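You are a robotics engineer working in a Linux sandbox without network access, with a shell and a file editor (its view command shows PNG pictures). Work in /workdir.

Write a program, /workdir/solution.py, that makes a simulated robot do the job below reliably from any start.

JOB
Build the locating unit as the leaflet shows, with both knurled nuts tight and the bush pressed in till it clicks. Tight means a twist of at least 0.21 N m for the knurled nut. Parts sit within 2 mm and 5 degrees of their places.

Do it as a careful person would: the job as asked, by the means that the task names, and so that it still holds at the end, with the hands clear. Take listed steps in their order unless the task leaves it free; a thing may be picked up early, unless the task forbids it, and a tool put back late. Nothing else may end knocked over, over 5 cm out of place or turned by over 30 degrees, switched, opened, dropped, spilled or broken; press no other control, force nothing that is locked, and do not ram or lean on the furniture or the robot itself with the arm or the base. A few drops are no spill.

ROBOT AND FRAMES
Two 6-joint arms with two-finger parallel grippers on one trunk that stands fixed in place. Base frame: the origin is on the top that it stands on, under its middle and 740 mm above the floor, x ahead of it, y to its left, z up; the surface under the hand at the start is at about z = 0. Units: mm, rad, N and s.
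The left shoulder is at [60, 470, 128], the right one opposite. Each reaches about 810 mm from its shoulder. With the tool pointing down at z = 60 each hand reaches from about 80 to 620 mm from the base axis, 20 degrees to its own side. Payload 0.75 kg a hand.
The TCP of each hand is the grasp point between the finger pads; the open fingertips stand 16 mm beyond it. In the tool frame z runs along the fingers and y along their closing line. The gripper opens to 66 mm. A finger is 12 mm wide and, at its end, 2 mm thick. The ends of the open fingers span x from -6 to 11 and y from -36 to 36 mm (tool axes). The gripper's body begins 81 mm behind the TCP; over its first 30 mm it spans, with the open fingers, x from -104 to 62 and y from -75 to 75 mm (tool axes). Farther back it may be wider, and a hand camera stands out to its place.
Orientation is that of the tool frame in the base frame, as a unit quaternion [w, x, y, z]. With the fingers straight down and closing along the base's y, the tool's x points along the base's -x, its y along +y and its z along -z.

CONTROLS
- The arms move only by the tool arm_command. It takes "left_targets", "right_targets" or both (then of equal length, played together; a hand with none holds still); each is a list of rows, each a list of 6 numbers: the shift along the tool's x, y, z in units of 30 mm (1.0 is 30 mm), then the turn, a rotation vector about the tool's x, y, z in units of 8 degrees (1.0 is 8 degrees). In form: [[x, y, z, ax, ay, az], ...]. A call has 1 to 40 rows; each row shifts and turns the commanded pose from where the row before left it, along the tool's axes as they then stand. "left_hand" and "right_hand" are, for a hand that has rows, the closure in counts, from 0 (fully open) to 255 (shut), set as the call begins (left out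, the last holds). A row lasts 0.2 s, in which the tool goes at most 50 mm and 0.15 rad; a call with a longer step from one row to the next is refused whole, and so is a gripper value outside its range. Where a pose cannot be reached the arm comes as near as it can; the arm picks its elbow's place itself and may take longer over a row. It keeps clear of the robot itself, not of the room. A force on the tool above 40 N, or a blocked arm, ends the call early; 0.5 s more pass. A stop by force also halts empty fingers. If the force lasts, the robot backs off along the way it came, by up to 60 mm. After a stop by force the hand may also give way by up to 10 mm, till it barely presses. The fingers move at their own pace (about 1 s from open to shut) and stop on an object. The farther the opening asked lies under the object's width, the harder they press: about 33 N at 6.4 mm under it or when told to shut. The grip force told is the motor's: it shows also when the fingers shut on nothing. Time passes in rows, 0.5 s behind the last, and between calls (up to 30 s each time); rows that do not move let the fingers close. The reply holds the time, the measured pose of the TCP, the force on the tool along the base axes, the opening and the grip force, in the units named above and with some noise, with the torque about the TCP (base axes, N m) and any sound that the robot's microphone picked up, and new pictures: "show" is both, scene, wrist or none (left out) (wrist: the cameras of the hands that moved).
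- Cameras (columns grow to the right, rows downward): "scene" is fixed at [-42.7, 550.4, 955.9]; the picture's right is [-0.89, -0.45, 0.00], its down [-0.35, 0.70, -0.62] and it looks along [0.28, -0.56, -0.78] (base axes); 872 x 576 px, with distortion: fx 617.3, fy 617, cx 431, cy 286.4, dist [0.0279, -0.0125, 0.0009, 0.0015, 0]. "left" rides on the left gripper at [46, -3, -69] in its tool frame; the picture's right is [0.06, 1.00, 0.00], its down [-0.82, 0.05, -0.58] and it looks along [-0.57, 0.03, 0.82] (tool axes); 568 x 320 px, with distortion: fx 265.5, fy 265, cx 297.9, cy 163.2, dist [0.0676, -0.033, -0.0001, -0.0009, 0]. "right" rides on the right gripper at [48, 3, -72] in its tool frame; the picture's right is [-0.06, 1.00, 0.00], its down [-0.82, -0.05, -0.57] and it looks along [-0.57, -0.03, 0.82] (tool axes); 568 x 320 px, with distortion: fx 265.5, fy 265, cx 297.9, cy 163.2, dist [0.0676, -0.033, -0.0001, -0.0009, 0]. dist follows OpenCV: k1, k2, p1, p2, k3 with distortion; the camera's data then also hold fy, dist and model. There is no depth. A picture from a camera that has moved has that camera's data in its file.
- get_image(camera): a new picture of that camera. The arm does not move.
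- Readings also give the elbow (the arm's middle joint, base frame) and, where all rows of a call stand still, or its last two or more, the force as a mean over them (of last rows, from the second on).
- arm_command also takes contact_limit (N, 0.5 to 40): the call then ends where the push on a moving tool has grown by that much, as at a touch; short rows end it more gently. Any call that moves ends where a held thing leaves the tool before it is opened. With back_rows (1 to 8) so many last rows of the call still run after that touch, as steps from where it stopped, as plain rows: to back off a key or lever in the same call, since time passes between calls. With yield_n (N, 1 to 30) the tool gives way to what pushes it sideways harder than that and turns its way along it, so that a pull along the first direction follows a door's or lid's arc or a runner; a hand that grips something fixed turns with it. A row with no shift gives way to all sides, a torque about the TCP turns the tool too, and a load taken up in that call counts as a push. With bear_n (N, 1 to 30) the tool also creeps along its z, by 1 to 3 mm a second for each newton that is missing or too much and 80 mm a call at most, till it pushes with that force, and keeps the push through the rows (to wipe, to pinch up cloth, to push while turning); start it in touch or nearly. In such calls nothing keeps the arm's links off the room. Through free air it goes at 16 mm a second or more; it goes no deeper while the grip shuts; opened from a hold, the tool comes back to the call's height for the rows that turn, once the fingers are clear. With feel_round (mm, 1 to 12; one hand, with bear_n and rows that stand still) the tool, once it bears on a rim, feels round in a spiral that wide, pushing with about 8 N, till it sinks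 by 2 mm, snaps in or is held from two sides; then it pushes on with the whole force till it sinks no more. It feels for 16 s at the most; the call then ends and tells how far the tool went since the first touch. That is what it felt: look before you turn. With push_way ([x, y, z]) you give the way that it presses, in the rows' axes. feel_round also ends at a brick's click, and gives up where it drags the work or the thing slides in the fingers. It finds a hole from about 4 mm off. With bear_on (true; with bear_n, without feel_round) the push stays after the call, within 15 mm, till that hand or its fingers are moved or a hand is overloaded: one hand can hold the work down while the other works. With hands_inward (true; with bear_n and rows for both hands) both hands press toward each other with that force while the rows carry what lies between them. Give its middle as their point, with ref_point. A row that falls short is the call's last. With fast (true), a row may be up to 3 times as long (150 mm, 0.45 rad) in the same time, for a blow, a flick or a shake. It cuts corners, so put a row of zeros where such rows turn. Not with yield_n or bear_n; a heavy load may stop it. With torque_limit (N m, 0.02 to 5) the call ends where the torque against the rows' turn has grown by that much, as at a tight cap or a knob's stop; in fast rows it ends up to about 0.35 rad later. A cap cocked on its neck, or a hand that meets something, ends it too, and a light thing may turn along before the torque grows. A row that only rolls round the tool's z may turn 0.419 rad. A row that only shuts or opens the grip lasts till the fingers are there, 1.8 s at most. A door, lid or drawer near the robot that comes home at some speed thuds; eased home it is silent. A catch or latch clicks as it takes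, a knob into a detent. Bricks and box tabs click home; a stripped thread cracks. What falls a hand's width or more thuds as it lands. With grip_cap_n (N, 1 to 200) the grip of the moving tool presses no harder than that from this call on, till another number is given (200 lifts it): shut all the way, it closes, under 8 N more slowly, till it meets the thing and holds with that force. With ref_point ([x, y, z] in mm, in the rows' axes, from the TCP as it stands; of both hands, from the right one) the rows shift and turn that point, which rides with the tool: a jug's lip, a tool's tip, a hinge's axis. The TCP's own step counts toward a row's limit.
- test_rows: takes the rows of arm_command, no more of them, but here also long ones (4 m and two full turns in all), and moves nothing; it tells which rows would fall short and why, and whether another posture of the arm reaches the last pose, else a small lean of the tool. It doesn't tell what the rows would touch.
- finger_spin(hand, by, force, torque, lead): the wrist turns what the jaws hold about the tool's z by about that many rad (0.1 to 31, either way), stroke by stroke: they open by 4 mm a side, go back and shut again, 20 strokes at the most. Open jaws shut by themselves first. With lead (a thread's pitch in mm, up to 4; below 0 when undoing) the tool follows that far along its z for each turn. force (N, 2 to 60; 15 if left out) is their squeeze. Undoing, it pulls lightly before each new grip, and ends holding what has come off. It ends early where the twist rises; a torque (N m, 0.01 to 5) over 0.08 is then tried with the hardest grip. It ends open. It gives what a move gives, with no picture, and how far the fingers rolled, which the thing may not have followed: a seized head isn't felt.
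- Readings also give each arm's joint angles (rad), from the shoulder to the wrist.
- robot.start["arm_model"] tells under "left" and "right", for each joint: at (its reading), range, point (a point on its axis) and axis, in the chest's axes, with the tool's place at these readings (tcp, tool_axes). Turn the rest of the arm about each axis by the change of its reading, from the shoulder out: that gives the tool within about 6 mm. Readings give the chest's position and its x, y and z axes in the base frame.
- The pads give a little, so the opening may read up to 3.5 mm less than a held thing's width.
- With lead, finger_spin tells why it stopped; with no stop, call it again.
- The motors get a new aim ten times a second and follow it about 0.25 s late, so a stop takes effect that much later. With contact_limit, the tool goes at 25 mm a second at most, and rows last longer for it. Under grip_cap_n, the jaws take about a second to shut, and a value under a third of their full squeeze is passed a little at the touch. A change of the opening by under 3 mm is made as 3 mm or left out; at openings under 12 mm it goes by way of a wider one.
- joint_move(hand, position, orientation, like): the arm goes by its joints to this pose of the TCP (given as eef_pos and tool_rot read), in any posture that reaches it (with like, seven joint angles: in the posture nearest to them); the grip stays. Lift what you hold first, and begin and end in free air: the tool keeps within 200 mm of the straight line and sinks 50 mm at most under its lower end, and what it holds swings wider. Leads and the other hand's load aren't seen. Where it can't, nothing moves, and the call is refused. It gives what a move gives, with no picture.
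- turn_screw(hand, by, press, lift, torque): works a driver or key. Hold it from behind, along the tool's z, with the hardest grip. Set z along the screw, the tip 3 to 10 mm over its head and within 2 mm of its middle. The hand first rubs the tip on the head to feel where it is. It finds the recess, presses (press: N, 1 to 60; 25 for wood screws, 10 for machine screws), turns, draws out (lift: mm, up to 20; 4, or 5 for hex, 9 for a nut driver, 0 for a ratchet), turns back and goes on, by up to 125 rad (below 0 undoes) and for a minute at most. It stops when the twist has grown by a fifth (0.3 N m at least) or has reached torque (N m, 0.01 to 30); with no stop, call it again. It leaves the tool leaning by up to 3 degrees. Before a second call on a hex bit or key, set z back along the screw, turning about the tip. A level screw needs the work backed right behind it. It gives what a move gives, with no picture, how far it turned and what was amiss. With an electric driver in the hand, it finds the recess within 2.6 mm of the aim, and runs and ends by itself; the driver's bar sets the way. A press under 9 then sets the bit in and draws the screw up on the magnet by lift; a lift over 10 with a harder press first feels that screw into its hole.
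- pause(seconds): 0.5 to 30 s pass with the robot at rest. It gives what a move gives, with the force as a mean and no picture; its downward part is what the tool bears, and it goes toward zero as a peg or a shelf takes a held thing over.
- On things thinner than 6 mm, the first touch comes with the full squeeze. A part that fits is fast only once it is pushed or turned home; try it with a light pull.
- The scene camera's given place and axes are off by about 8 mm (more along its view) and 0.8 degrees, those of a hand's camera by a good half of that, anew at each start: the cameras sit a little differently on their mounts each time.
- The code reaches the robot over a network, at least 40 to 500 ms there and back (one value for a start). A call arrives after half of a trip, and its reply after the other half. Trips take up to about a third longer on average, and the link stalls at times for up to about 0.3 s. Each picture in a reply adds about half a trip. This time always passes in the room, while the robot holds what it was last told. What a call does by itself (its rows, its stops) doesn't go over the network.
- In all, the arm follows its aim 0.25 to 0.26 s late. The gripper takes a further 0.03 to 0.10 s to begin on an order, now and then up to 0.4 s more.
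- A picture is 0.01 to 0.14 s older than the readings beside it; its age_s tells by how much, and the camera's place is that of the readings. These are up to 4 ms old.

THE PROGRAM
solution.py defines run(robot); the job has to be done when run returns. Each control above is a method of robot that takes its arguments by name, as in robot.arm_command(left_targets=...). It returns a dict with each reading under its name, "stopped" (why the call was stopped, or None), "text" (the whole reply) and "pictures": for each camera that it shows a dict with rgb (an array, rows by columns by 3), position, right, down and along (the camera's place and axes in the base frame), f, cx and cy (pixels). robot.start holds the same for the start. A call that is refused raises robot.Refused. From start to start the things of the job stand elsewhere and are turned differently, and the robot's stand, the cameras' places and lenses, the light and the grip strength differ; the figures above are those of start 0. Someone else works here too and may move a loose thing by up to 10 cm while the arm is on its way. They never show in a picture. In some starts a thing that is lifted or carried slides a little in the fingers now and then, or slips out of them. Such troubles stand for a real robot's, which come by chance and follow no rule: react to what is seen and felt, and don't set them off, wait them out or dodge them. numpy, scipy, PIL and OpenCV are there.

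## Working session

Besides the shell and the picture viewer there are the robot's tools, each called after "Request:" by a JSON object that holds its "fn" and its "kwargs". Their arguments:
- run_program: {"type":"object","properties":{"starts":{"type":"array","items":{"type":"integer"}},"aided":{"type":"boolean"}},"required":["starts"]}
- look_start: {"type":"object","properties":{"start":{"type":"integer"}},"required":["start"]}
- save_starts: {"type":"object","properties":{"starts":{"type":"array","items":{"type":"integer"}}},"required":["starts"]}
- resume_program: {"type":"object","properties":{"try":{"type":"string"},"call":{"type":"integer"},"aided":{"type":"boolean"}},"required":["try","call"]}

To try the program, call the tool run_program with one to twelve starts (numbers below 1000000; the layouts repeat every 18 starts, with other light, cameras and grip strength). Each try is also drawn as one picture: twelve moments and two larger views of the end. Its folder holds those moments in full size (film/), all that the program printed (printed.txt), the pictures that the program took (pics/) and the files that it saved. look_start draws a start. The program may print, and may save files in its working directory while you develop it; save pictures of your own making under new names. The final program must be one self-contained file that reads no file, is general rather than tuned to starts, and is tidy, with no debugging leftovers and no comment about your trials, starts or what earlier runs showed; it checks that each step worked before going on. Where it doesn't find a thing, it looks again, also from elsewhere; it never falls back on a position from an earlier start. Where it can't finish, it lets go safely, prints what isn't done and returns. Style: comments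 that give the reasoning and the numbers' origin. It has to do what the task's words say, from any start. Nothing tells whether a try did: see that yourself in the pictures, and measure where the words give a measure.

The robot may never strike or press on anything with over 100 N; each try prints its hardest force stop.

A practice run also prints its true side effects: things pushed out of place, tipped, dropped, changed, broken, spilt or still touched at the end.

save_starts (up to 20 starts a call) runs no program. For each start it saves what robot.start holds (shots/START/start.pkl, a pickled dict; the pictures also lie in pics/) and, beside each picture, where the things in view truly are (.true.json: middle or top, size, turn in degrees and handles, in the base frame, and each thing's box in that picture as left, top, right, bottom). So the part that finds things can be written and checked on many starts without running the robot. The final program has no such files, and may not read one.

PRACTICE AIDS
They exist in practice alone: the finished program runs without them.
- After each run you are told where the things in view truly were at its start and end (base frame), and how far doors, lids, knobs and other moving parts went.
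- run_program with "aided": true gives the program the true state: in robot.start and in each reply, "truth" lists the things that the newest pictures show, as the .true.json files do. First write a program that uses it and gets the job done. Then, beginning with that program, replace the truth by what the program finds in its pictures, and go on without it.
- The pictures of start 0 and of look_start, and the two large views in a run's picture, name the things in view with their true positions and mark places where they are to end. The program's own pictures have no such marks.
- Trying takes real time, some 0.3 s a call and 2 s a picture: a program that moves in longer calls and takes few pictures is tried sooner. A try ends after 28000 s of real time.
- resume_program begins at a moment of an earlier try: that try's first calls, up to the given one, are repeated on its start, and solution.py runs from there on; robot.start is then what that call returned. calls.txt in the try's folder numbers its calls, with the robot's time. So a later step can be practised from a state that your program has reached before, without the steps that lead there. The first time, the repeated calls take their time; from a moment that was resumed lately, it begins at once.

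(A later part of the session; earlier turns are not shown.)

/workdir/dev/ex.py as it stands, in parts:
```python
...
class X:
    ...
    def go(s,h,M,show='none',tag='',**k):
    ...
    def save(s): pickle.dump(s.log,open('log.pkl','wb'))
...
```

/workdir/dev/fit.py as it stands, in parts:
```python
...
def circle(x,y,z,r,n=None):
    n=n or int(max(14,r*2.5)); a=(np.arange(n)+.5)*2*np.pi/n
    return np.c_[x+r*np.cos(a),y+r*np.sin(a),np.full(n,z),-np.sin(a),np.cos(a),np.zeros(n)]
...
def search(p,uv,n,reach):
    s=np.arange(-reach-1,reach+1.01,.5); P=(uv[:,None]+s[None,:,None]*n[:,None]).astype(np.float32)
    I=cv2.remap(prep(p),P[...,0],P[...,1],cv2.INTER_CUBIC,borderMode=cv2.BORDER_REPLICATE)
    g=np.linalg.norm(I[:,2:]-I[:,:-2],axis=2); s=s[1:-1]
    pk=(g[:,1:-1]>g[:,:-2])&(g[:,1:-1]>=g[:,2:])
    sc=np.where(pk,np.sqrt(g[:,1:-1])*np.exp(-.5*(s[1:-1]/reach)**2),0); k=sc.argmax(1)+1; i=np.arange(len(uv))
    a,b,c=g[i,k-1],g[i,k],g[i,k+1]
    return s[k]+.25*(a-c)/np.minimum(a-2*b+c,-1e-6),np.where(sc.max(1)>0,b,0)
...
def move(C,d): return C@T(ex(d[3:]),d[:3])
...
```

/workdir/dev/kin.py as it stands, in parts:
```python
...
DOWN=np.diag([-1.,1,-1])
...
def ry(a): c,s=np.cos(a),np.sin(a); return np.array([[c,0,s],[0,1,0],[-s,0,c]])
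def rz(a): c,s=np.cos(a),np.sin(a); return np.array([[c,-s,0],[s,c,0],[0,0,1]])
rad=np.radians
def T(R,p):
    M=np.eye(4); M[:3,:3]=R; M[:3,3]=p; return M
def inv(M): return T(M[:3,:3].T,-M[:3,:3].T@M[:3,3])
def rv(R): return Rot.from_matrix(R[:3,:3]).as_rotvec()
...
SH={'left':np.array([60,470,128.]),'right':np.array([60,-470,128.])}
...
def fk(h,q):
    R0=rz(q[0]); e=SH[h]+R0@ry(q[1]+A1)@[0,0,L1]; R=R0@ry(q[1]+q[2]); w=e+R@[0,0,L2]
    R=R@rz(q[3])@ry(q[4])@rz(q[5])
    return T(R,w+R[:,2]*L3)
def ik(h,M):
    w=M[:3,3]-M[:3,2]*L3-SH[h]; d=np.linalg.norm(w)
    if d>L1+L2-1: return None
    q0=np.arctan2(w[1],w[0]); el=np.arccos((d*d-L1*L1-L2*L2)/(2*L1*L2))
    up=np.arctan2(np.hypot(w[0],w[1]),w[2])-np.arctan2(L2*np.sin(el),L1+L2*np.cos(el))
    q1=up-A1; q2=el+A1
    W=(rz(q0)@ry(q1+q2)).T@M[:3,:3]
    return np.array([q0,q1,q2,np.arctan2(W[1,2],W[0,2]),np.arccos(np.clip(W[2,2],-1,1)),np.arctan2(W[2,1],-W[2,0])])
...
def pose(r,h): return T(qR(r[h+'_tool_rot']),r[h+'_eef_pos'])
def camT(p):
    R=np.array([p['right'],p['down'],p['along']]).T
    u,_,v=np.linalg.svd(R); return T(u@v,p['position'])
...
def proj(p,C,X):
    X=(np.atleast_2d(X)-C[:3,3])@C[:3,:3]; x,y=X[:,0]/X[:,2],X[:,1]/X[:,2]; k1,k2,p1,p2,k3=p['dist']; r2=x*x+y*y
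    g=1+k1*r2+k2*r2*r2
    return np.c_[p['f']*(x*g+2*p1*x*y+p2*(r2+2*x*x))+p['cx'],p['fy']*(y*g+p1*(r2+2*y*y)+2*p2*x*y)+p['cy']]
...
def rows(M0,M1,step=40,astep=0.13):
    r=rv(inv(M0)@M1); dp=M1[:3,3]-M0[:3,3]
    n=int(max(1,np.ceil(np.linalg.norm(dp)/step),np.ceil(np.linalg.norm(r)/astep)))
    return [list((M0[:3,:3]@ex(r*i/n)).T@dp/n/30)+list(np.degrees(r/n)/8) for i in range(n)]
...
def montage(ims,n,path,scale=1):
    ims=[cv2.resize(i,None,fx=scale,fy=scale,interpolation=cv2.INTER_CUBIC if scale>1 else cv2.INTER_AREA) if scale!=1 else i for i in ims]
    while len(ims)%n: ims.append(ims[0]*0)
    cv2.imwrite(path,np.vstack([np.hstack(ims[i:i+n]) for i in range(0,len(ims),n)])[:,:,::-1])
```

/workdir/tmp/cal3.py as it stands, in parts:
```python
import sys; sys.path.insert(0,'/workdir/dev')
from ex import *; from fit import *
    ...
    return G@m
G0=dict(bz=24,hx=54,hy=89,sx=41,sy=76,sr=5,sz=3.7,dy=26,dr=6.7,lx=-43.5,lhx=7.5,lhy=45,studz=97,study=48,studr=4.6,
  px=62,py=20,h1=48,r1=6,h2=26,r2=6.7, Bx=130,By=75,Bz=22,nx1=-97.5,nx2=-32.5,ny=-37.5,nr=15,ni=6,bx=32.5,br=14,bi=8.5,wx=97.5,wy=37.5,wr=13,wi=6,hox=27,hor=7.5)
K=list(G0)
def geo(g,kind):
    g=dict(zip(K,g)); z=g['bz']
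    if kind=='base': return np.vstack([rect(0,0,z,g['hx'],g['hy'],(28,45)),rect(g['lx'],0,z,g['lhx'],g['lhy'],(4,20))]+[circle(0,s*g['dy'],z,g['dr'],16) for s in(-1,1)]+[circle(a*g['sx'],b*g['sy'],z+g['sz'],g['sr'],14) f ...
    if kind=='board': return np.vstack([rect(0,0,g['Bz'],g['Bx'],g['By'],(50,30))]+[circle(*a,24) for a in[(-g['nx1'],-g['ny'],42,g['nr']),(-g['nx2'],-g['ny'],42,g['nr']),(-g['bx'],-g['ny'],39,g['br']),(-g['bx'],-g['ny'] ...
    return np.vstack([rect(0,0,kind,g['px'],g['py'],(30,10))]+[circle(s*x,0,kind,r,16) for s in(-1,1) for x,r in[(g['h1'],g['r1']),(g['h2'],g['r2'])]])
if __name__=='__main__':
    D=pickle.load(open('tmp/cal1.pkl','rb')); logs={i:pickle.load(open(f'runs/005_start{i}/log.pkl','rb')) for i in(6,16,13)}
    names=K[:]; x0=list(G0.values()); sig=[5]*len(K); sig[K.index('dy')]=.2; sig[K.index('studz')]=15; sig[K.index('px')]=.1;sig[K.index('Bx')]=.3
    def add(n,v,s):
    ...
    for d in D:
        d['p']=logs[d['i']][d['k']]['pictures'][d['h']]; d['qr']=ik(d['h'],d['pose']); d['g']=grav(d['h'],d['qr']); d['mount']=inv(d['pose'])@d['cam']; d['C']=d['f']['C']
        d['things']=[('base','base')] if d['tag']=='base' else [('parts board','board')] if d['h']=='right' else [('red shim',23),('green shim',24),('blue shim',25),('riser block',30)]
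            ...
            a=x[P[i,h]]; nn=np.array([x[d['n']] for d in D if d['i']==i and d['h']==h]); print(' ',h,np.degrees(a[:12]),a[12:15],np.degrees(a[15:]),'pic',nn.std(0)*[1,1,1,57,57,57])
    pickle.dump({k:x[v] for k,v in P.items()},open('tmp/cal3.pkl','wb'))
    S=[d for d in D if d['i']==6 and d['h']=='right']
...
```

View /workdir/tmp/a.png

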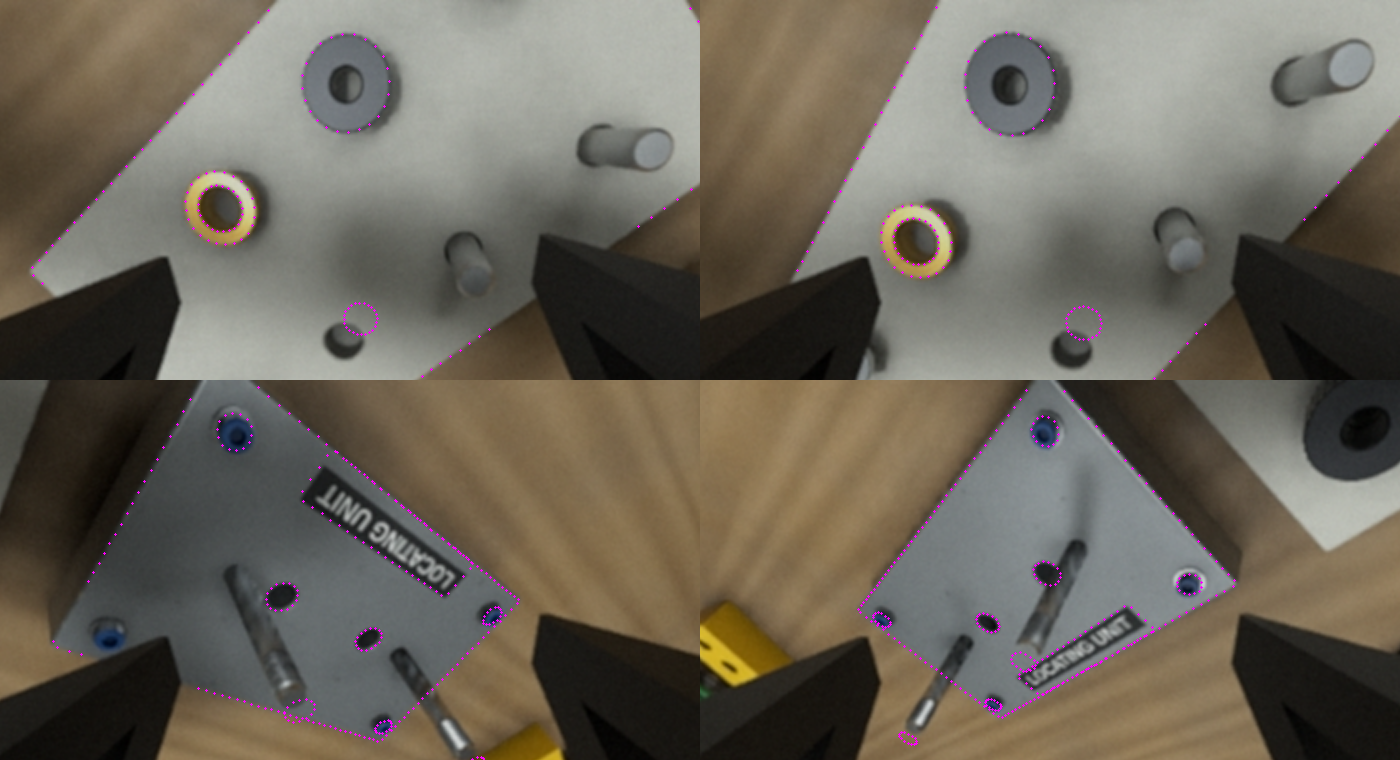

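```bash
cd /workdir; sed -i "s/lx=-43.5,lhx=7.5,lhy=45,studz=97/lx=-42.3,lhx=7,lhy=45,studz=89/; s/nx1=-97.5,nx2=-32.5,ny=-37.5/nx1=-95,nx2=-30,ny=-35/; s/bx=32.5/bx=35/; s/wx=97.5,wy=37.5/wx=100,wy=40/; s/hox=27/hox=35/; s/(-g\['wx'\],g\['wy'\],38/(-g['wx'],-g['ny'],38/; s/sig\[K.index('Bx')\]=.3/sig[K.index('Bx')]=.3;sig[K.index('Bz')]=.02/" tmp/cal3.py; sed -i "s|    pickle.dump({k:x|    pickle.dump([(d['i'],d['k'],d['h'],d['tag'],cam(d,x)) for d in D],open('tmp/cams.pkl','wb'))\n&|" tmp/cal3.py; OMP_NUM_THREADS=1 python3 tmp/cal3.py | tail -10
cat > tmp/cal4.py <<'EOF'
import sys; sys.path.insert(0,'/workdir/dev')
from ex import *; from fit import *
P=pickle.load(open('tmp/cal3.pkl','rb'))
D=[]
for i in(6,16,13):
    for r in pickle.load(open(f'runs/005_start{i}/log.pkl','rb')):
        if r['tag']=='finger':
            h=r['hand']; p=r['pictures'][h]
            if r[h+'_width']>5: D.append(dict(key=(i,h),p=p,w=r[h+'_width'],m=move(inv(pose(r,h))@camT(p),P[i,h][12:18])))
keys=sorted({d['key'] for d in D})
d0=[d for d in D if d['key']==(6,'right')]; a=[d for d in d0 if d['w']>65][0]; b=[d for d in d0 if abs(d['w']-13.9)<1][0]
def tri(obs):
    s=least_squares(lambda X:np.concatenate([proj(d['p'],d['m'],[X[0],sg*(X[1]+d['w']/2),X[2]])[0]-uv for d,sg,uv in obs]),[0,0,0.]); return s.x,s.fun
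print(tri([(a,-1,(208.5,129)),(a,1,(397,118)),(b,-1,(281,125)),(b,1,(321.5,122))]))
print(tri([(a,-1,(214.5,151)),(a,1,(392,140))]))
def line(obs,z0,z1,x):
    def res(x):
        o=[]
        for d,sg,uv in obs:
            u=proj(d['p'],d['m'],[[x[0],sg*(x[1]+d['w']/2),z0],[x[2],sg*(x[3]+d['w']/2),z1]]); t=u[1]-u[0]; t/=np.linalg.norm(t); o.append((uv-u[0])@[-t[1],t[0]])
        return o
    s=least_squares(res,x); return s.x
A=line([(a,-1,(208.5,129)),(a,1,(397,118)),(b,-1,(281,125)),(b,1,(321.5,122)),(a,-1,(60,186.5)),(a,1,(539.5,156.5)),(b,-1,(122.5,215)),(b,1,(490,195))],14,-15,[6,2,20,15.])
C=line([(a,-1,(214.5,151)),(a,1,(392,140)),(a,-1,(162.5,319)),(a,1,(485,319)),(b,-1,(262.5,319)),(b,1,(358.5,319))],14,-40,[-6,0,-20,2.])
g=np.r_[A,C,0,16,0,16]; print(g)
def lines(g,w): return np.vstack([np.vstack([seg([g[0],s*(g[1]+w/2),14],[g[2],s*(g[3]+w/2),-15],20),seg([g[4],s*(g[5]+w/2),14],[g[6],s*(g[7]+w/2),-40],25),seg([4,s*(g[8]+w/2),g[9]],[-4,s*(g[10]+w/2),g[11]],8)]) for s in(-1,1)])
x=np.r_[g,np.zeros(6*len(keys))]
def M(d,x): k=12+6*keys.index(d['key']); return move(d['m'],x[k:k+6])
for reach in(8,6,4,2,2):
    for d in D:
        E=lines(x,d['w']); uv,n=pn(d['p'],M(d,x),E); v=np.where((uv[:,0]>3)&(uv[:,0]<564)&(uv[:,1]<316))[0]; o,gg=search(d['p'],uv[v],n[v],reach); k=gg>10; d['idx']=v[k]; d['tgt']=(uv[v]+o[:,None]*n[v])[k]; d['n']=n[v][k]
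    def res(x): return np.concatenate([x[12:]/np.tile([.7]*3+[.002]*3,len(keys))*.5,(x[:12]-g)/20]+[((proj(d['p'],M(d,x),lines(x,d['w'])[d['idx'],:3])-d['tgt'])*d['n']).sum(1) for d in D])
    s=least_squares(res,x,loss='soft_l1',f_scale=.5,x_scale='jac',max_nfev=10); x=s.x; print(x[:12],np.median(abs(s.fun)))
print(x[12:].reshape(-1,6)*[1,1,1,57,57,57])
lut=((np.arange(256)/255)**.5*255).astype(np.uint8); ims=[]
for d in D[::8]:
    im=cv2.resize(lut[d['p']['rgb']],None,fx=1.5,fy=1.5)
    for u in (proj(d['p'],M(d,x),lines(x,d['w'])[:,:3])+.5)*1.5-.5: cv2.circle(im,tuple(u.round().astype(int)),1,(255,0,255),-1)
    ims.append(im[130:])
montage(ims,2,'tmp/a.png')
EOF
OMP_NUM_THREADS=1 python3 tmp/cal4.py
```

```text
{'bz': 23.74, 'hx': 54.28, 'hy': 89.23, 'sx': 41.1, 'sy': 76.15, 'sr': 5.11, 'sz': 4.05, 'dy': 26.0, 'dr': 6.49, 'lx': -42.06, 'lhx': 6.85, 'lhy': 45.05, 'studz': 89.87, 'study': 48.1, 'studr': 4.03, 'px': 61.96, 'py': 20.02, 'h1': 48.1, 'r1': 5.69, 'h2': 26.04, 'r2': 6.24, 'Bx': 129.56, 'By': 74.66, 'Bz': 21.97, 'nx1': -94.62, 'nx2': -29.72, 'ny': -35.06, 'nr': 15.05, 'ni': 6.0, 'bx': 35.35, 'br': 13.71, 'bi': 8.75, 'wx': 100.36, 'wy': 39.86, 'wr': 12.77, 'wi': 6.0, 'hox': 40.31, 'hor': 8.73}
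6 base [338.97  48.75   0.32]
  left [ 0.5   0.46 -0.38 -0.58  1.23 -8.95  0.   -0.07  0.03 -0.34 -0.1   0.  ] [-0.47  4.61  0.85] [0.01 0.05 0.  ] pic [0.22 0.2  0.31 0.07 0.07 0.05]
  right [ 0.43 -0.17 -0.89 -0.94 -0.28  0.08  0.    0.03  0.24  0.1   0.04  0.  ] [-1.72 -3.57 -1.05] [0.02 0.19 0.12] pic [0.2  0.15 0.28 0.05 0.05 0.05]
16 base [294.96  99.07   0.01]
  left [ 1.24 -0.79  1.17 -3.35 -1.58  0.62  0.    0.04 -0.11  0.23 -0.    0.  ] [ 1.93 -3.65  5.66] [-0.34  0.34  0.15] pic [0.32 0.29 0.4  0.07 0.06 0.05]
  right [-0.05  0.3  -0.83 -1.06 -0.75 -1.14  0.   -0.    0.22 -0.33 -0.49  0.  ] [ 3.   -2.74 -4.2 ] [ 0.09 -0.03 -0.12] pic [0.24 0.26 0.27 0.09 0.05 0.04]
13 base [337.61 -50.28  -0.25]
  left [-1.78 -1.33  2.55  1.76 -3.18  1.9   0.    0.07 -0.37  0.49 -0.03  0.  ] [ 1.08 -1.88 -8.79] [ 0.15  0.02 -0.05] pic [0.39 0.42 0.55 0.12 0.1  0.08]
  right [ 0.15  0.47 -1.62 -0.61  1.85 -0.08  0.   -0.01  0.19  0.04  0.03  0.  ] [ 4.7  -2.26  4.75] [-0.28 -0.15 -0.14] pic [0.15 0.12 0.19 0.05 0.05 0.04]
(array([ 8.94,  0.29, 14.97]), array([-0.9 , -0.56, -0.92,  0.18, -0.49, -0.16, -0.35,  0.66]))
(array([-6.01,  3.87, 24.52]), array([-0.04, -0.89,  0.05,  0.87]))
[  8.78   1.59  14.58  15.11 -12.09   6.38 -14.35   4.3    0.    16.     0.    16.  ]
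[  8.79   2.16  14.45  15.22 -12.24   4.79 -16.7    3.79   0.01  15.93   0.17  14.33] 0.6716511527342732
[  8.97   2.3   14.71  15.07  -4.21   1.16 -20.06   5.04  -0.11  16.03   0.15  13.54] 0.3465108804276308
[  8.97   2.24  14.75  14.91  -1.6    0.08 -21.12   5.5   -0.14  16.2    0.2   12.43] 0.30896385828191997
[  8.99   2.17  14.74  14.92  -1.45   0.01 -21.18   5.52  -0.19  16.16   0.3   12.49] 0.30932422481798616
[  8.98   2.19  14.75  14.89  -1.46   0.01 -21.17   5.52  -0.18  16.24   0.29  12.33] 0.30691807691439377
[[-0.24 -0.45 -1.48  0.    0.46 -0.45]
 [ 0.55  0.2   0.03 -0.04 -0.29  0.15]
 [ 0.55 -0.68  0.43  0.01  0.54 -0.19]
 [ 0.08  0.58 -0.7  -0.01 -0.07 -0.01]
 [-0.12  0.04  0.51  0.17  0.28  0.04]
 [ 0.53 -0.25 -0.62 -0.03 -0.17  0.28]]
```

View /workdir/tmp/a.png

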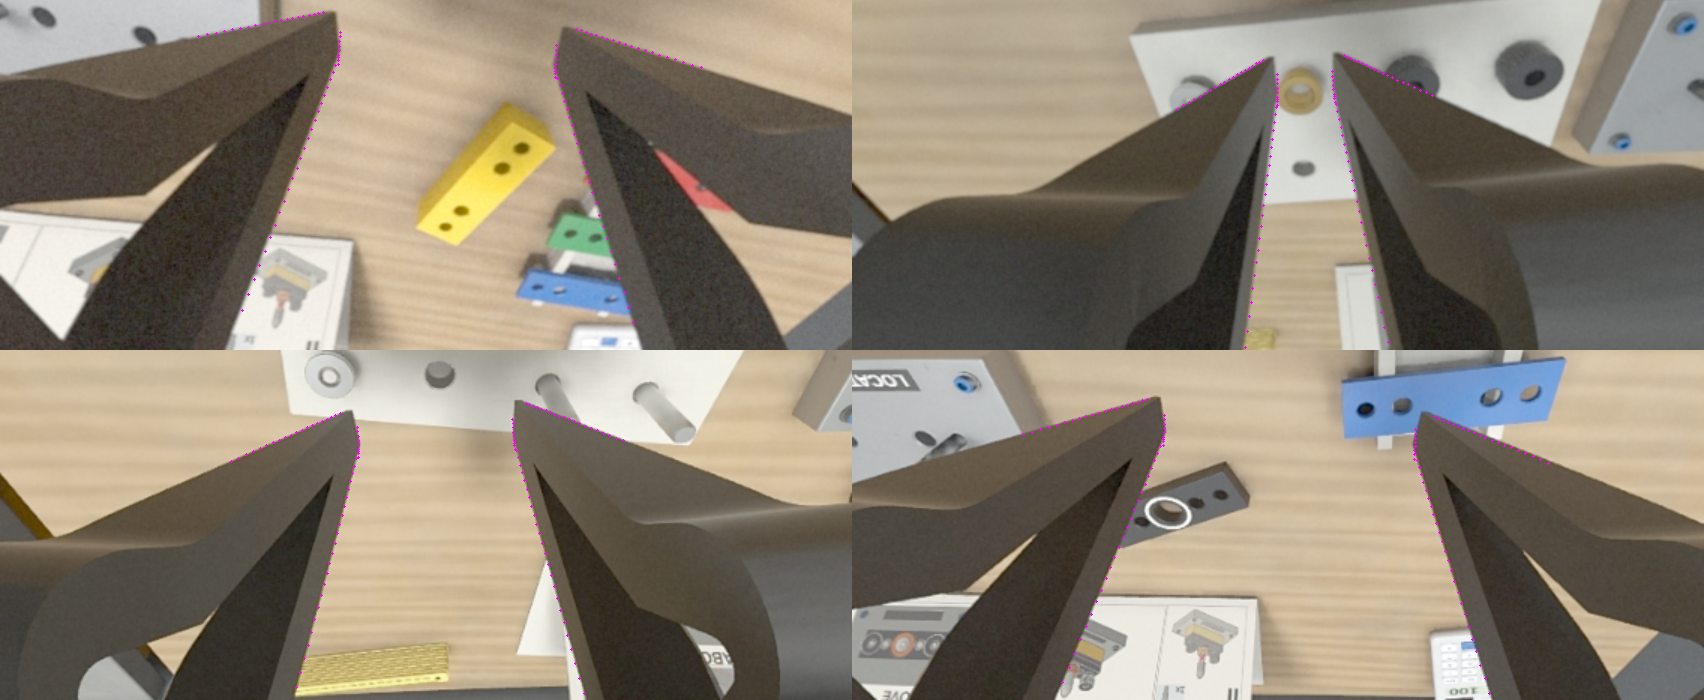

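```bash
cd /workdir; sed -i "s/seg(\[4,s\*(g\[8\]+w\/2),g\[9\]\],\[-4,/seg([7.5,s*(g[8]+w\/2),g[9]],[0,/; s/g=np.r_\[A,C,0,16,0,16\]/g=np.r_[8.98,2.19,14.75,14.89,-1.46,0.01,-21.17,5.52,0,15.5,0,15.5]/; s/for reach in(8,6,4,2,2)/for reach in(6,5,4,3,2,2)/" tmp/cal4.py; OMP_NUM_THREADS=1 python3 tmp/cal4.py | tail -7
cat > solution.py <<'EOF'
import sys,os; sys.path.insert(0,'/workdir/dev')
from ex import *
def run(robot):
    x=X(robot)
    P={h:T(rz(rad(-60*s))@ry(rad(-10))@DOWN,[260,90*s,170]) for h,s in(('left',1),('right',-1))}
    x.go('right',T(DOWN,[330,-480,260]))
    for h in SH:
        M=P[h]; x.go(h,M,tag='go')
        for k in range(4): x.go(h,M,tag='wait')
        for ax in range(3):
            for s in [1]*7+[-1]*10+[1]*3:
                M=M.copy(); M[ax,3]+=s*1.; x.go(h,M,tag=f'ax{ax}')
            for k in range(2): x.go(h,M,tag='wait')
        for s in[-1]*6+[1]*6:
            M=M.copy(); M[2,3]+=s*8; x.go(h,M,tag='z8')
        x.go(h,T(DOWN,[330,480*(1 if h=='left' else -1),260]))
    x.save()
EOF
```

```text
[  9.01   2.17  14.79  14.87  -1.38   0.   -21.18   5.53  -0.02  15.36  -0.09  15.12] 0.2704449459598973
[[-0.26 -0.47 -1.53 -0.    0.48 -0.43]
 [ 0.5   0.19 -0.02 -0.03 -0.26  0.16]
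 [ 0.54 -0.69  0.39  0.    0.56 -0.14]
 [ 0.09  0.56 -0.69 -0.01 -0.08 -0.01]
 [-0.17  0.06  0.46  0.19  0.33  0.08]
 [ 0.52 -0.28 -0.6  -0.03 -0.17  0.28]]
```

Request:
{"fn": "run_program", "kwargs": {"starts": [13]}}

```text
start 13: the program ran to its end; ended at 247 s after 169 calls; force stops 0; side effects: none; picture: runs/006_start13/film.png
truly, at the start (base frame, mm): riser block middle [254.0, -111.0, 15.0], turned -71.0 degrees; blue shim middle [313.0, 308.0, 23.0], turned -84.0 degrees; red shim middle [164.0, 292.0, 22.0], turned -84.0 degrees; pin retainer middle [418.0, 113.0, 7.0], turned 113.0 degrees; dowel middle [425.0, -243.0, 38.0], turned 90.0 degrees; thick washer middle [426.0, -428.0, 36.0], turned 90.0 degrees; dowel middle [425.0, -303.0, 38.0], turned 90.0 degrees; thick washer middle [351.0, -428.0, 36.0], turned 90.0 degrees; rest ring middle [548.0, -342.0, 6.0], turned 135.0 degrees; bullet nose pin middle [171.0, -232.0, 37.0], turned -140.0 degrees; knurled nut middle [350.0, -233.0, 32.0], turned 90.0 degrees; knurled nut middle [350.0, -298.0, 32.0], turned 90.0 degrees; pin bush middle [351.0, -363.0, 31.0], turned 90.0 degrees; parts board middle [385.0, -328.0, 19.0], turned -90.0 degrees; green shim middle [239.0, 300.0, 22.0], turned -84.0 degrees; shim rest middle [239.0, 300.0, 10.0], turned -84.0 degrees
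truly, at the end (base frame, mm): riser block middle [254.0, -111.0, 15.0], turned -71.0 degrees; blue shim middle [313.0, 308.0, 23.0], turned -84.0 degrees; red shim middle [164.0, 292.0, 22.0], turned -84.0 degrees; pin retainer middle [418.0, 113.0, 7.0], turned 113.0 degrees; dowel middle [425.0, -243.0, 38.0], turned 90.0 degrees; thick washer middle [426.0, -428.0, 36.0], turned 90.0 degrees; dowel middle [425.0, -303.0, 38.0], turned 90.0 degrees; thick washer middle [351.0, -428.0, 36.0], turned 90.0 degrees; rest ring middle [548.0, -342.0, 6.0], turned 135.0 degrees; bullet nose pin middle [171.0, -232.0, 37.0], turned -140.0 degrees; knurled nut middle [350.0, -233.0, 32.0], turned 90.0 degrees; knurled nut middle [350.0, -298.0, 32.0], turned 90.0 degrees; pin bush middle [351.0, -363.0, 31.0], turned 90.0 degrees; parts board middle [385.0, -328.0, 19.0], turned -90.0 degrees; green shim middle [239.0, 300.0, 22.0], turned -84.0 degrees; shim rest middle [239.0, 300.0, 10.0], turned -84.0 degrees
```

```bash
cd /workdir; cat > tmp/t.py <<'EOF'
import sys; sys.path.insert(0,'/workdir/dev')
from ex import *
import matplotlib
EOF
python3 tmp/t.py 2>&1 | tail -1; cat > tmp/t.py <<'EOF'
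import sys; sys.path.insert(0,'/workdir/dev')
from ex import *
np.set_printoptions(precision=1)
L=pickle.load(open('runs/006_start13/log.pkl','rb'))
for r in [r for r in L if r['hand']=='left'][:-1]:
    h=r['hand']; M=pose(r,h)
    print(r['tag'],r['cmd'][:3,3]-[260,90,170],M[:3,3]-r['cmd'][:3,3],((ik(h,M)-ik(h,r['cmd']))*1000).round().astype(int),np.array(r[h+'_contact_force']).round().astype(int))
EOF
python3 tmp/t.py | tr -s ' '
```

```text
ModuleNotFoundError: No module named 'matplotlib'
go [0. 0. 0.] [0.1 2.3 0.9] [-2 -4 2 11 7 -7] [0 1 3]
wait [0. 0. 0.] [0. 2.2 0.6] [-3 -4 2 11 6 -8] [0 1 4]
wait [0. 0. 0.] [0.1 2.1 0.2] [-2 -3 2 11 6 -8] [-1 2 4]
wait [0. 0. 0.] [ 0. 2.1 -0.1] [-3 -3 3 11 5 -9] [-1 2 4]
wait [0. 0. 0.] [ 0. 2.1 -0.3] [-3 -3 4 11 4 -9] [0 2 2]
ax0 [1. 0. 0.] [-1.1 2.1 -0.6] [ -5 -4 7 12 2 -11] [-1 1 3]
ax0 [2. 0. 0.] [-1.5 2. -1. ] [ -6 -3 6 12 5 -10] [-4 5 1]
ax0 [3. 0. 0.] [-1.8 2.3 -1.2] [ -7 -4 8 12 3 -10] [-3 7 -1]
ax0 [4. 0. 0.] [-1.4 2.6 -2.7] [ -6 -2 10 13 2 -10] [-6 10 -2]
ax0 [5. 0. 0.] [-1.9 2.4 -2.9] [ -7 -2 11 13 1 -11] [-6 9 -3]
ax0 [6. 0. 0.] [-1.3 2.6 -2.7] [-5 -1 10 13 2 -9] [-6 12 -5]
ax0 [7. 0. 0.] [-1.4 2.8 -2.9] [-5 -2 11 13 1 -9] [-7 12 -4]
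ax0 [6. 0. 0.] [-0.2 2.6 -2.7] [-2 0 9 11 1 -5] [-4 8 -3]
ax0 [5. 0. 0.] [ 0.8 2.5 -2.7] [ 0 1 6 10 2 -3] [-2 4 0]
ax0 [4. 0. 0.] [ 1. 2.3 -3. ] [ 1 2 7 8 0 -2] [0 2 2]
ax0 [3. 0. 0.] [ 1. 1.6 -3.1] [ 0 4 4 8 0 -2] [1 0 2]
ax0 [2. 0. 0.] [ 1.2 1.1 -3.3] [ 0 8 0 9 4 -3] [1 0 2]
ax0 [1. 0. 0.] [ 1.1 0.8 -3.5] [-1 8 -1 9 3 -4] [ 1 -2 3]
ax0 [0. 0. 0.] [ 0.9 0.2 -4. ] [-2 10 -1 9 2 -5] [ 3 -6 6]
ax0 [-1. 0. 0.] [ 1.5 0.3 -4.3] [ 1 11 -2 6 2 -1] [ 4 -5 4]
ax0 [-2. 0. 0.] [ 1. 0. -4.6] [-1 12 -1 6 2 -3] [ 4 -7 4]
ax0 [-3. 0. 0.] [ 0.9 0.7 -6.1] [-1 14 0 7 3 -4] [ 4 -7 4]
ax0 [-2. 0. 0.] [-0.2 0.8 -6.2] [-3 12 3 8 3 -7] [ 3 -4 2]
ax0 [-1. 0. 0.] [-1.2 0.9 -6.3] [-5 10 6 8 2 -9] [ 2 -4 1]
ax0 [0. 0. 0.] [-1.6 1.1 -6.2] [ -6 9 7 9 1 -11] [ 0 0 -1]
wait [0. 0. 0.] [-1.5 1.1 -6.1] [ -6 9 7 9 2 -11] [0 0 0]
wait [0. 0. 0.] [-1.4 1.1 -6.1] [ -5 9 6 8 2 -11] [0 0 0]
ax1 [0. 1. 0.] [-1.3 0.1 -6.1] [ -7 13 1 11 4 -13] [ 2 -4 2]
ax1 [0. 2. 0.] [-0.3 -0.1 -6.4] [-5 15 -1 10 4 -9] [ 3 -7 4]
ax1 [0. 3. 0.] [-0.9 -0.1 -7.9] [ -6 16 3 9 1 -12] [ 4 -10 5]
ax1 [0. 4. 0.] [ 0.2 -0.3 -8.1] [-4 20 -2 10 5 -8] [ 3 -8 2]
ax1 [0. 5. 0.] [ 0. -0.3 -9.2] [-4 22 0 8 3 -8] [ 5 -10 4]
ax1 [0. 6. 0.] [ 0. -0.6 -10.1] [-5 25 -2 9 4 -9] [ 5 -12 3]
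ax1 [0. 7. 0.] [ -0.4 -0.4 -11.3] [ -6 26 0 10 4 -10] [ 6 -13 3]
ax1 [0. 6. 0.] [ -0.2 0.8 -11.2] [-4 23 4 10 3 -8] [ 3 -7 0]
ax1 [0. 5. 0.] [ -0.2 1.8 -11. ] [-3 20 7 10 3 -7] [ 1 -3 -2]
ax1 [0. 4. 0.] [ -0.1 2.4 -10.5] [-1 16 11 9 0 -5] [-2 2 -4]
ax1 [0. 3. 0.] [ 0.2 2.6 -9.3] [ 0 14 10 8 0 -4] [-2 4 -4]
ax1 [0. 2. 0.] [ 0.6 3.1 -8.6] [ 1 11 11 9 0 -3] [-3 8 -5]
ax1 [0. 1. 0.] [ 0.7 3.8 -7.9] [ 2 7 15 8 -2 -1] [-4 9 -5]
ax1 [0. 0. 0.] [ 0.1 3.2 -6.7] [ 0 6 12 9 0 -4] [-4 10 -6]
ax1 [ 0. -1. 0.] [ 0.1 3.5 -5.6] [ 0 2 15 10 -3 -3] [-5 11 -6]
ax1 [ 0. -2. 0.] [ 0.2 3.8 -4.7] [ 1 0 14 8 -2 -1] [-5 11 -5]
ax1 [ 0. -3. 0.] [ 0.3 2.9 -3.8] [-1 0 12 10 -2 -4] [-5 12 -5]
ax1 [ 0. -2. 0.] [ 0.2 1.7 -3.7] [-2 2 9 10 -4 -5] [-2 6 -1]
ax1 [ 0. -1. 0.] [ 0.2 0.6 -3.8] [-4 7 3 11 0 -7] [-2 1 1]
ax1 [0. 0. 0.] [ 0.1 -0.2 -4. ] [-5 9 0 11 0 -8] [ 2 -4 3]
wait [0. 0. 0.] [ 0. -0.1 -4.3] [-5 9 2 11 -1 -8] [ 2 -4 2]
wait [0. 0. 0.] [ 0. 0.3 -4.5] [-4 9 2 10 0 -7] [ 2 -2 2]
ax2 [0. 0. 1.] [-0.1 0.3 -5.5] [-4 9 5 10 -3 -7] [ 0 3 -2]
ax2 [0. 0. 2.] [-0.3 0.7 -6.5] [-4 9 8 8 -4 -6] [-1 4 -2]
ax2 [0. 0. 3.] [-0.2 1.2 -7.4] [-3 10 10 9 -4 -6] [-1 2 -4]
ax2 [0. 0. 4.] [-0.4 1.7 -8.2] [-2 10 12 8 -5 -6] [-3 5 -5]
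ax2 [0. 0. 5.] [-0.6 2. -9. ] [-3 11 14 9 -4 -7] [-4 7 -5]
ax2 [0. 0. 6.] [-0.6 1.7 -9. ] [-3 12 13 9 -4 -7] [-3 4 -6]
ax2 [0. 0. 7.] [-0.8 2. -9.5] [-3 11 16 9 -6 -7] [-5 7 -7]
ax2 [0. 0. 6.] [-0.5 1.7 -7.9] [-3 11 9 9 0 -7] [-3 5 -3]
ax2 [0. 0. 5.] [-0.4 1.5 -6.7] [-3 11 5 9 4 -7] [ 0 0 -1]
ax2 [0. 0. 4.] [-0.4 1.4 -5.6] [-3 11 2 9 7 -7] [ 0 -1 1]
ax2 [0. 0. 3.] [-0.3 1.2 -4.8] [-4 10 1 10 8 -6] [ 2 -3 2]
ax2 [0. 0. 2.] [ 0.3 0.3 -3.9] [-3 10 -1 8 5 -5] [ 4 -6 5]
ax2 [0. 0. 1.] [ 0.2 0.4 -3.2] [-3 9 -3 8 7 -5] [ 1 -4 3]
ax2 [0. 0. 0.] [ 0.4 0. -2.3] [-3 9 -5 10 8 -6] [ 3 -5 6]
ax2 [ 0. 0. -1.] [ 0.3 0.4 -2.9] [-3 8 -2 10 5 -6] [ 3 -6 4]
ax2 [ 0. 0. -2.] [ 0.3 0.3 -2.2] [-3 8 -4 10 8 -6] [ 2 -5 4]
ax2 [ 0. 0. -3.] [ 0. 0.9 -3.2] [-3 6 1 10 4 -6] [ 4 -5 6]
ax2 [ 0. 0. -2.] [-0.1 0.9 -4.4] [-3 7 4 10 0 -6] [1 0 1]
ax2 [ 0. 0. -1.] [-0.1 0.9 -5.4] [-3 7 7 10 -3 -7] [-1 2 -1]
ax2 [0. 0. 0.] [-0.2 1.1 -6.4] [-3 8 9 8 -4 -6] [-2 2 -3]
wait [0. 0. 0.] [-0.2 1.1 -6.2] [-3 8 9 8 -4 -6] [-1 2 -2]
wait [0. 0. 0.] [-0.2 1.1 -6.1] [-3 8 8 8 -3 -6] [-1 2 -2]
z8 [ 0. 0. -8.] [ 0.1 0.5 -1.2] [-4 4 -2 10 5 -5] [ 2 -4 6]
z8 [ 0. 0. -16.] [0. 0.6 1. ] [-4 -1 -2 11 6 -6] [ 1 -3 5]
z8 [ 0. 0. -24.] [0. 1. 2.7] [-3 -5 -2 10 7 -6] [ 1 -2 8]
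z8 [ 0. 0. -32.] [-0.1 0.7 2.7] [-4 -5 -3 10 7 -7] [ 1 -2 7]
z8 [ 0. 0. -40.] [0. 1. 1.6] [-2 -4 0 7 4 -2] [ 2 -3 6]
z8 [ 0. 0. -48.] [0.1 0.7 1.6] [-2 -3 -1 7 5 -2] [ 2 -2 7]
z8 [ 0. 0. -40.] [-1.1 2.8 -6.5] [-3 6 12 9 -3 -6] [-6 10 -4]
z8 [ 0. 0. -32.] [ -1.1 3.5 -10.3] [-2 12 17 9 -6 -5] [-3 8 -6]
z8 [ 0. 0. -24.] [ -1. 3.6 -13.5] [-2 19 17 8 -4 -6] [-2 4 -7]
z8 [ 0. 0. -16.] [ -0.7 2.5 -14.8] [-3 25 13 11 -2 -9] [ 0 0 -6]
z8 [ 0. 0. -8.] [ -0.5 2.6 -18.1] [-3 29 18 10 -7 -6] [ 0 1 -8]
z8 [0. 0. 0.] [ -0.3 2. -18.6] [-2 32 16 9 -6 -5] [ 0 0 -9]
```

```bash
cd /workdir
cat > solution.py <<'EOF'
import sys,os; sys.path.insert(0,'/workdir/dev')
from ex import *
def jac(h,q):
    M=fk(h,q); return np.array([np.r_[fk(h,q+e*1e-5)[:3,3]-M[:3,3],rv(fk(h,q+e*1e-5)@inv(M))]/1e-5 for e in np.eye(6)]).T
def run(robot):
    x=X(robot); rng=np.random.default_rng(1); out=[]
    x.go('right',T(DOWN,[330,-480,260]))
    for h,s in(('left',1),('right',-1)):
        M=T(rz(rad(-60*s))@ry(rad(-15))@DOWN,[280,30*s,170])
        x.go(h,M); qq=Rot.from_matrix(M[:3,:3]).as_quat()
        t0=time.time(); r=robot.joint_move(hand=h,position=M[:3,3].tolist(),orientation=[qq[3],*qq[:3]]); print(r['time_s']-x.r['time_s'],time.time()-t0,r['text'][-300:])
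        c=ik(h,M); edge={1:np.array([-3,-4,-3,-3,-4,-3])*1e-3,-1:np.array([3,22,12,3,4,3])*1e-3}
        q=ik(h,pose(r,h)); print('after jm',(q-c)*1000)
        for k in range(22):
            M=M.copy()
            M[:3,3]+= rng.uniform(-2,2,3) if k<8 else [0,0,-5] if k<16 else [0,0,20] if k==16 else rng.uniform(-25,25,3)*[1,1,.5]
            qs=ik(h,M); errs=[]
            for it in range(5 if k<8 or k>15 else 2):
                d=qs-q; sg=np.where(abs(d)>np.array([.3,.5,.5,1.2,1.2,2])*1e-3,np.sign(d),0)
                e=np.where(sg>0,edge[1],edge[-1])
                c1=np.where(sg!=0,q-e,c); c2=np.where(sg!=0,qs-e,c)
                R=rows(fk(h,c),fk(h,c1))+rows(fk(h,c1),fk(h,c2),step=10)+[[0]*6]*2
                r=robot.arm_command(**{h+'_targets':R}); c=c2; q0=q; q=ik(h,pose(r,h))
                for sn in(1,-1): edge[sn]=np.where(sg==sn,q-c,edge[sn])
                errs.append(pose(r,h)[:3,3]-M[:3,3]); out.append(dict(h=h,k=k,it=it,q0=q0,q=q,c=c,qs=qs,sg=sg,r=r,err=errs[-1]))
            print(k,' '.join(f'{np.linalg.norm(e[:2]):.1f}/{e[2]:.1f}' for e in errs),(edge[1]*1000).round().astype(int),(edge[-1]*1000).round().astype(int))
        x.cmd[h]=fk(h,c); x.go(h,T(DOWN,[330,480*s,260]))
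    pickle.dump(out,open('log.pkl','wb'))
import time
EOF
```

```text
(no output)
```

Request:
{"fn": "run_program", "kwargs": {"starts": [13]}}

```text
start 13: the program ran to its end; ended at 265 s after 179 calls; force stops 0; side effects: none; picture: runs/007_start13/film.png
truly, at the start (base frame, mm): riser block middle [254.0, -111.0, 15.0], turned -71.0 degrees; blue shim middle [313.0, 308.0, 23.0], turned -84.0 degrees; red shim middle [164.0, 292.0, 22.0], turned -84.0 degrees; pin retainer middle [418.0, 113.0, 7.0], turned 113.0 degrees; dowel middle [425.0, -243.0, 38.0], turned 90.0 degrees; thick washer middle [426.0, -428.0, 36.0], turned 90.0 degrees; dowel middle [425.0, -303.0, 38.0], turned 90.0 degrees; thick washer middle [351.0, -428.0, 36.0], turned 90.0 degrees; rest ring middle [548.0, -342.0, 6.0], turned 135.0 degrees; bullet nose pin middle [171.0, -232.0, 37.0], turned -140.0 degrees; knurled nut middle [350.0, -233.0, 32.0], turned 90.0 degrees; knurled nut middle [350.0, -298.0, 32.0], turned 90.0 degrees; pin bush middle [351.0, -363.0, 31.0], turned 90.0 degrees; parts board middle [385.0, -328.0, 19.0], turned -90.0 degrees; green shim middle [239.0, 300.0, 22.0], turned -84.0 degrees; shim rest middle [239.0, 300.0, 10.0], turned -84.0 degrees
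truly, at the end (base frame, mm): riser block middle [254.0, -111.0, 15.0], turned -71.0 degrees; blue shim middle [313.0, 308.0, 23.0], turned -84.0 degrees; red shim middle [164.0, 292.0, 22.0], turned -84.0 degrees; pin retainer middle [418.0, 113.0, 7.0], turned 113.0 degrees; dowel middle [425.0, -243.0, 38.0], turned 90.0 degrees; thick washer middle [426.0, -428.0, 36.0], turned 90.0 degrees; dowel middle [425.0, -303.0, 38.0], turned 90.0 degrees; thick washer middle [351.0, -428.0, 36.0], turned 90.0 degrees; rest ring middle [548.0, -342.0, 6.0], turned 135.0 degrees; bullet nose pin middle [171.0, -232.0, 37.0], turned -140.0 degrees; knurled nut middle [350.0, -233.0, 32.0], turned 90.0 degrees; knurled nut middle [350.0, -298.0, 32.0], turned 90.0 degrees; pin bush middle [351.0, -363.0, 31.0], turned 90.0 degrees; parts board middle [385.0, -328.0, 19.0], turned -90.0 degrees; green shim middle [239.0, 300.0, 22.0], turned -84.0 degrees; shim rest middle [239.0, 300.0, 10.0], turned -84.0 degrees
43 12  3  5  2]
17 2.0/0.9 0.5/1.4 0.5/-0.2 0.4/-0.7 0.1/-0.6 [-2  4  1  0 -1 -7] [ 1 40 14  4  5  1]
18 0.4/-0.7 0.3/-0.4 0.3/0.2 0.2/0.2 0.2/-0.0 [-1  6  2 -6  3 -7] [ 2 39 11  4  3  5]
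19 1.0/-0.2 1.4/-0.0 1.4/-0.2 1.0/-1.3 1.3/0.2 [-2  3 -1 -2 -5  1] [ 2 43 19  0 10  3]
20 0.1/0.3 2.0/-3.2 1.3/1.1 2.2/3.9 0.1/0.9 [-3  1  4 -4 -6 -5] [ 1 39 12  4 10  2]
21 1.8/-0.2 1.2/0.5 2.1/-1.1 0.6/-1.8 1.0/-1.1 [-3  1  4 -3 -6 -4] [ 1 43 14  4  8  2]
0.8000000000000114 1.9455909729003906 [0.2, -1.1, 4.5]
right_wrist_torque: [-0.36, 0.09, 0.03]
right_width: 66.0
right_finger_force: 0.1
right_joint angles: [1.114, 0.291, 0.0, 1.405, -0.023, 1.19, 0.072]
right_elbow: [123.0, -341.1, 397.8]
chest position: [0.1, 0.0, 128.1]
chest axes: [[1.0, 0.0, 0.0], [0.0, 1.0, 0.0], [0.0, 0.0, 1.0]]
after jm [-0.92  2.36  6.04 -4.32 -2.97  0.19]
0 0.5/-2.8 0.3/-1.4 1.0/-2.2 0.9/-1.7 0.5/-0.6 [-2 -4 -2 -1 -3  0] [ 0 40 11  2  4  0]
1 1.0/1.3 0.4/-4.7 0.7/-2.1 0.4/0.4 0.4/1.3 [-2  5 -2 -3  4  0] [ 2 39 11  1  4  6]
2 0.6/0.2 0.8/0.4 0.6/-1.5 0.2/-0.4 0.2/0.2 [-2  7 -4 -4  5  0] [ 3 43  9  1  5  6]
3 0.6/-0.5 0.4/0.7 2.4/-2.5 0.4/1.7 0.6/1.3 [-2  2  0 -5 -7  3] [ 3 38 16  1 -1  3]
4 0.7/0.2 1.0/-0.2 1.6/-1.3 0.6/0.8 1.8/0.9 [-1  5  0 -2 -7  1] [ 3 36 11  1  4 -1]
5 1.1/-1.9 0.9/-1.2 0.5/0.7 0.6/0.5 1.0/-1.5 [-1  4 -3 -5 -5  1] [ 2 39 17 -5  2  5]
6 1.5/0.3 1.4/-2.2 1.0/-0.1 1.0/0.2 0.7/1.0 [-2  0  2 -2 -8  0] [ 2 37 23  3  0  1]
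7 0.5/-1.5 0.7/-0.7 0.4/0.9 0.6/0.2 0.6/0.3 [ 0  1 -3 -2 -6  4] [ 3 42 20 -3  7  1]
8 0.6/2.3 0.2/-3.1 [ 0  5 -3 -2 -6  4] [ 4 42 20 -3  6  1]
9 1.5/-0.6 0.4/1.8 [ 0  4 10 -2 -2  4] [ 4 35 17 -3 -4  1]
10 0.4/2.4 0.5/-1.8 [ 0  5  7  0 -2  2] [ 4 35 17 -4 -4  1]
11 0.3/-0.0 0.5/-0.0 [ 0  5  0 -2 -2  7] [ 5 38 17 -4  5  5]
12 0.7/0.7 0.8/-1.4 [-2  5  0 -3 -1  7] [ 5 38 17 -4  2  4]
13 0.5/0.3 0.8/-0.7 [ 0  4  1 -3 -1  0] [ 5 38 20 -4  3  4]
14 0.6/0.6 0.3/-0.7 [-1  2  1 -3 -5  1] [ 3 38 20 -3  0  4]
15 0.3/-0.7 0.4/-0.8 [-1  4  0 -3 -5  1] [ 3 40 20 -3  4  4]
16 0.9/1.2 0.3/1.2 0.1/-0.9 0.3/-0.6 0.8/-0.6 [-1  4  5 -3 -4  1] [ 3 37 19 -3  0  5]
17 0.2/0.2 0.8/0.9 0.2/-1.3 0.5/0.2 0.7/-0.2 [-1  7  5 -1  2 -2] [ 3 39 11 -2  0  1]
18 0.5/-3.0 1.0/1.3 0.2/0.7 0.5/0.4 0.6/0.0 [-1  6  1 -1 -5  0] [ 3 39 17  3  3  0]
19 0.8/-2.1 0.7/-0.0 0.3/0.8 0.8/2.0 0.7/1.0 [-2  7  1 -1 -9  0] [ 3 40 11  3  2  3]
20 1.5/-1.2 0.6/-0.8 0.9/-0.1 1.2/1.4 0.3/1.0 [-3  7  1  0 -6 -3] [ 5 39 15  4 -1  3]
21 0.7/-1.7 1.0/0.0 0.4/1.0 0.5/-0.8 0.3/-1.5 [-2  7  7 -8 -1  0] [ 5 41 13  1 -5  9]
```

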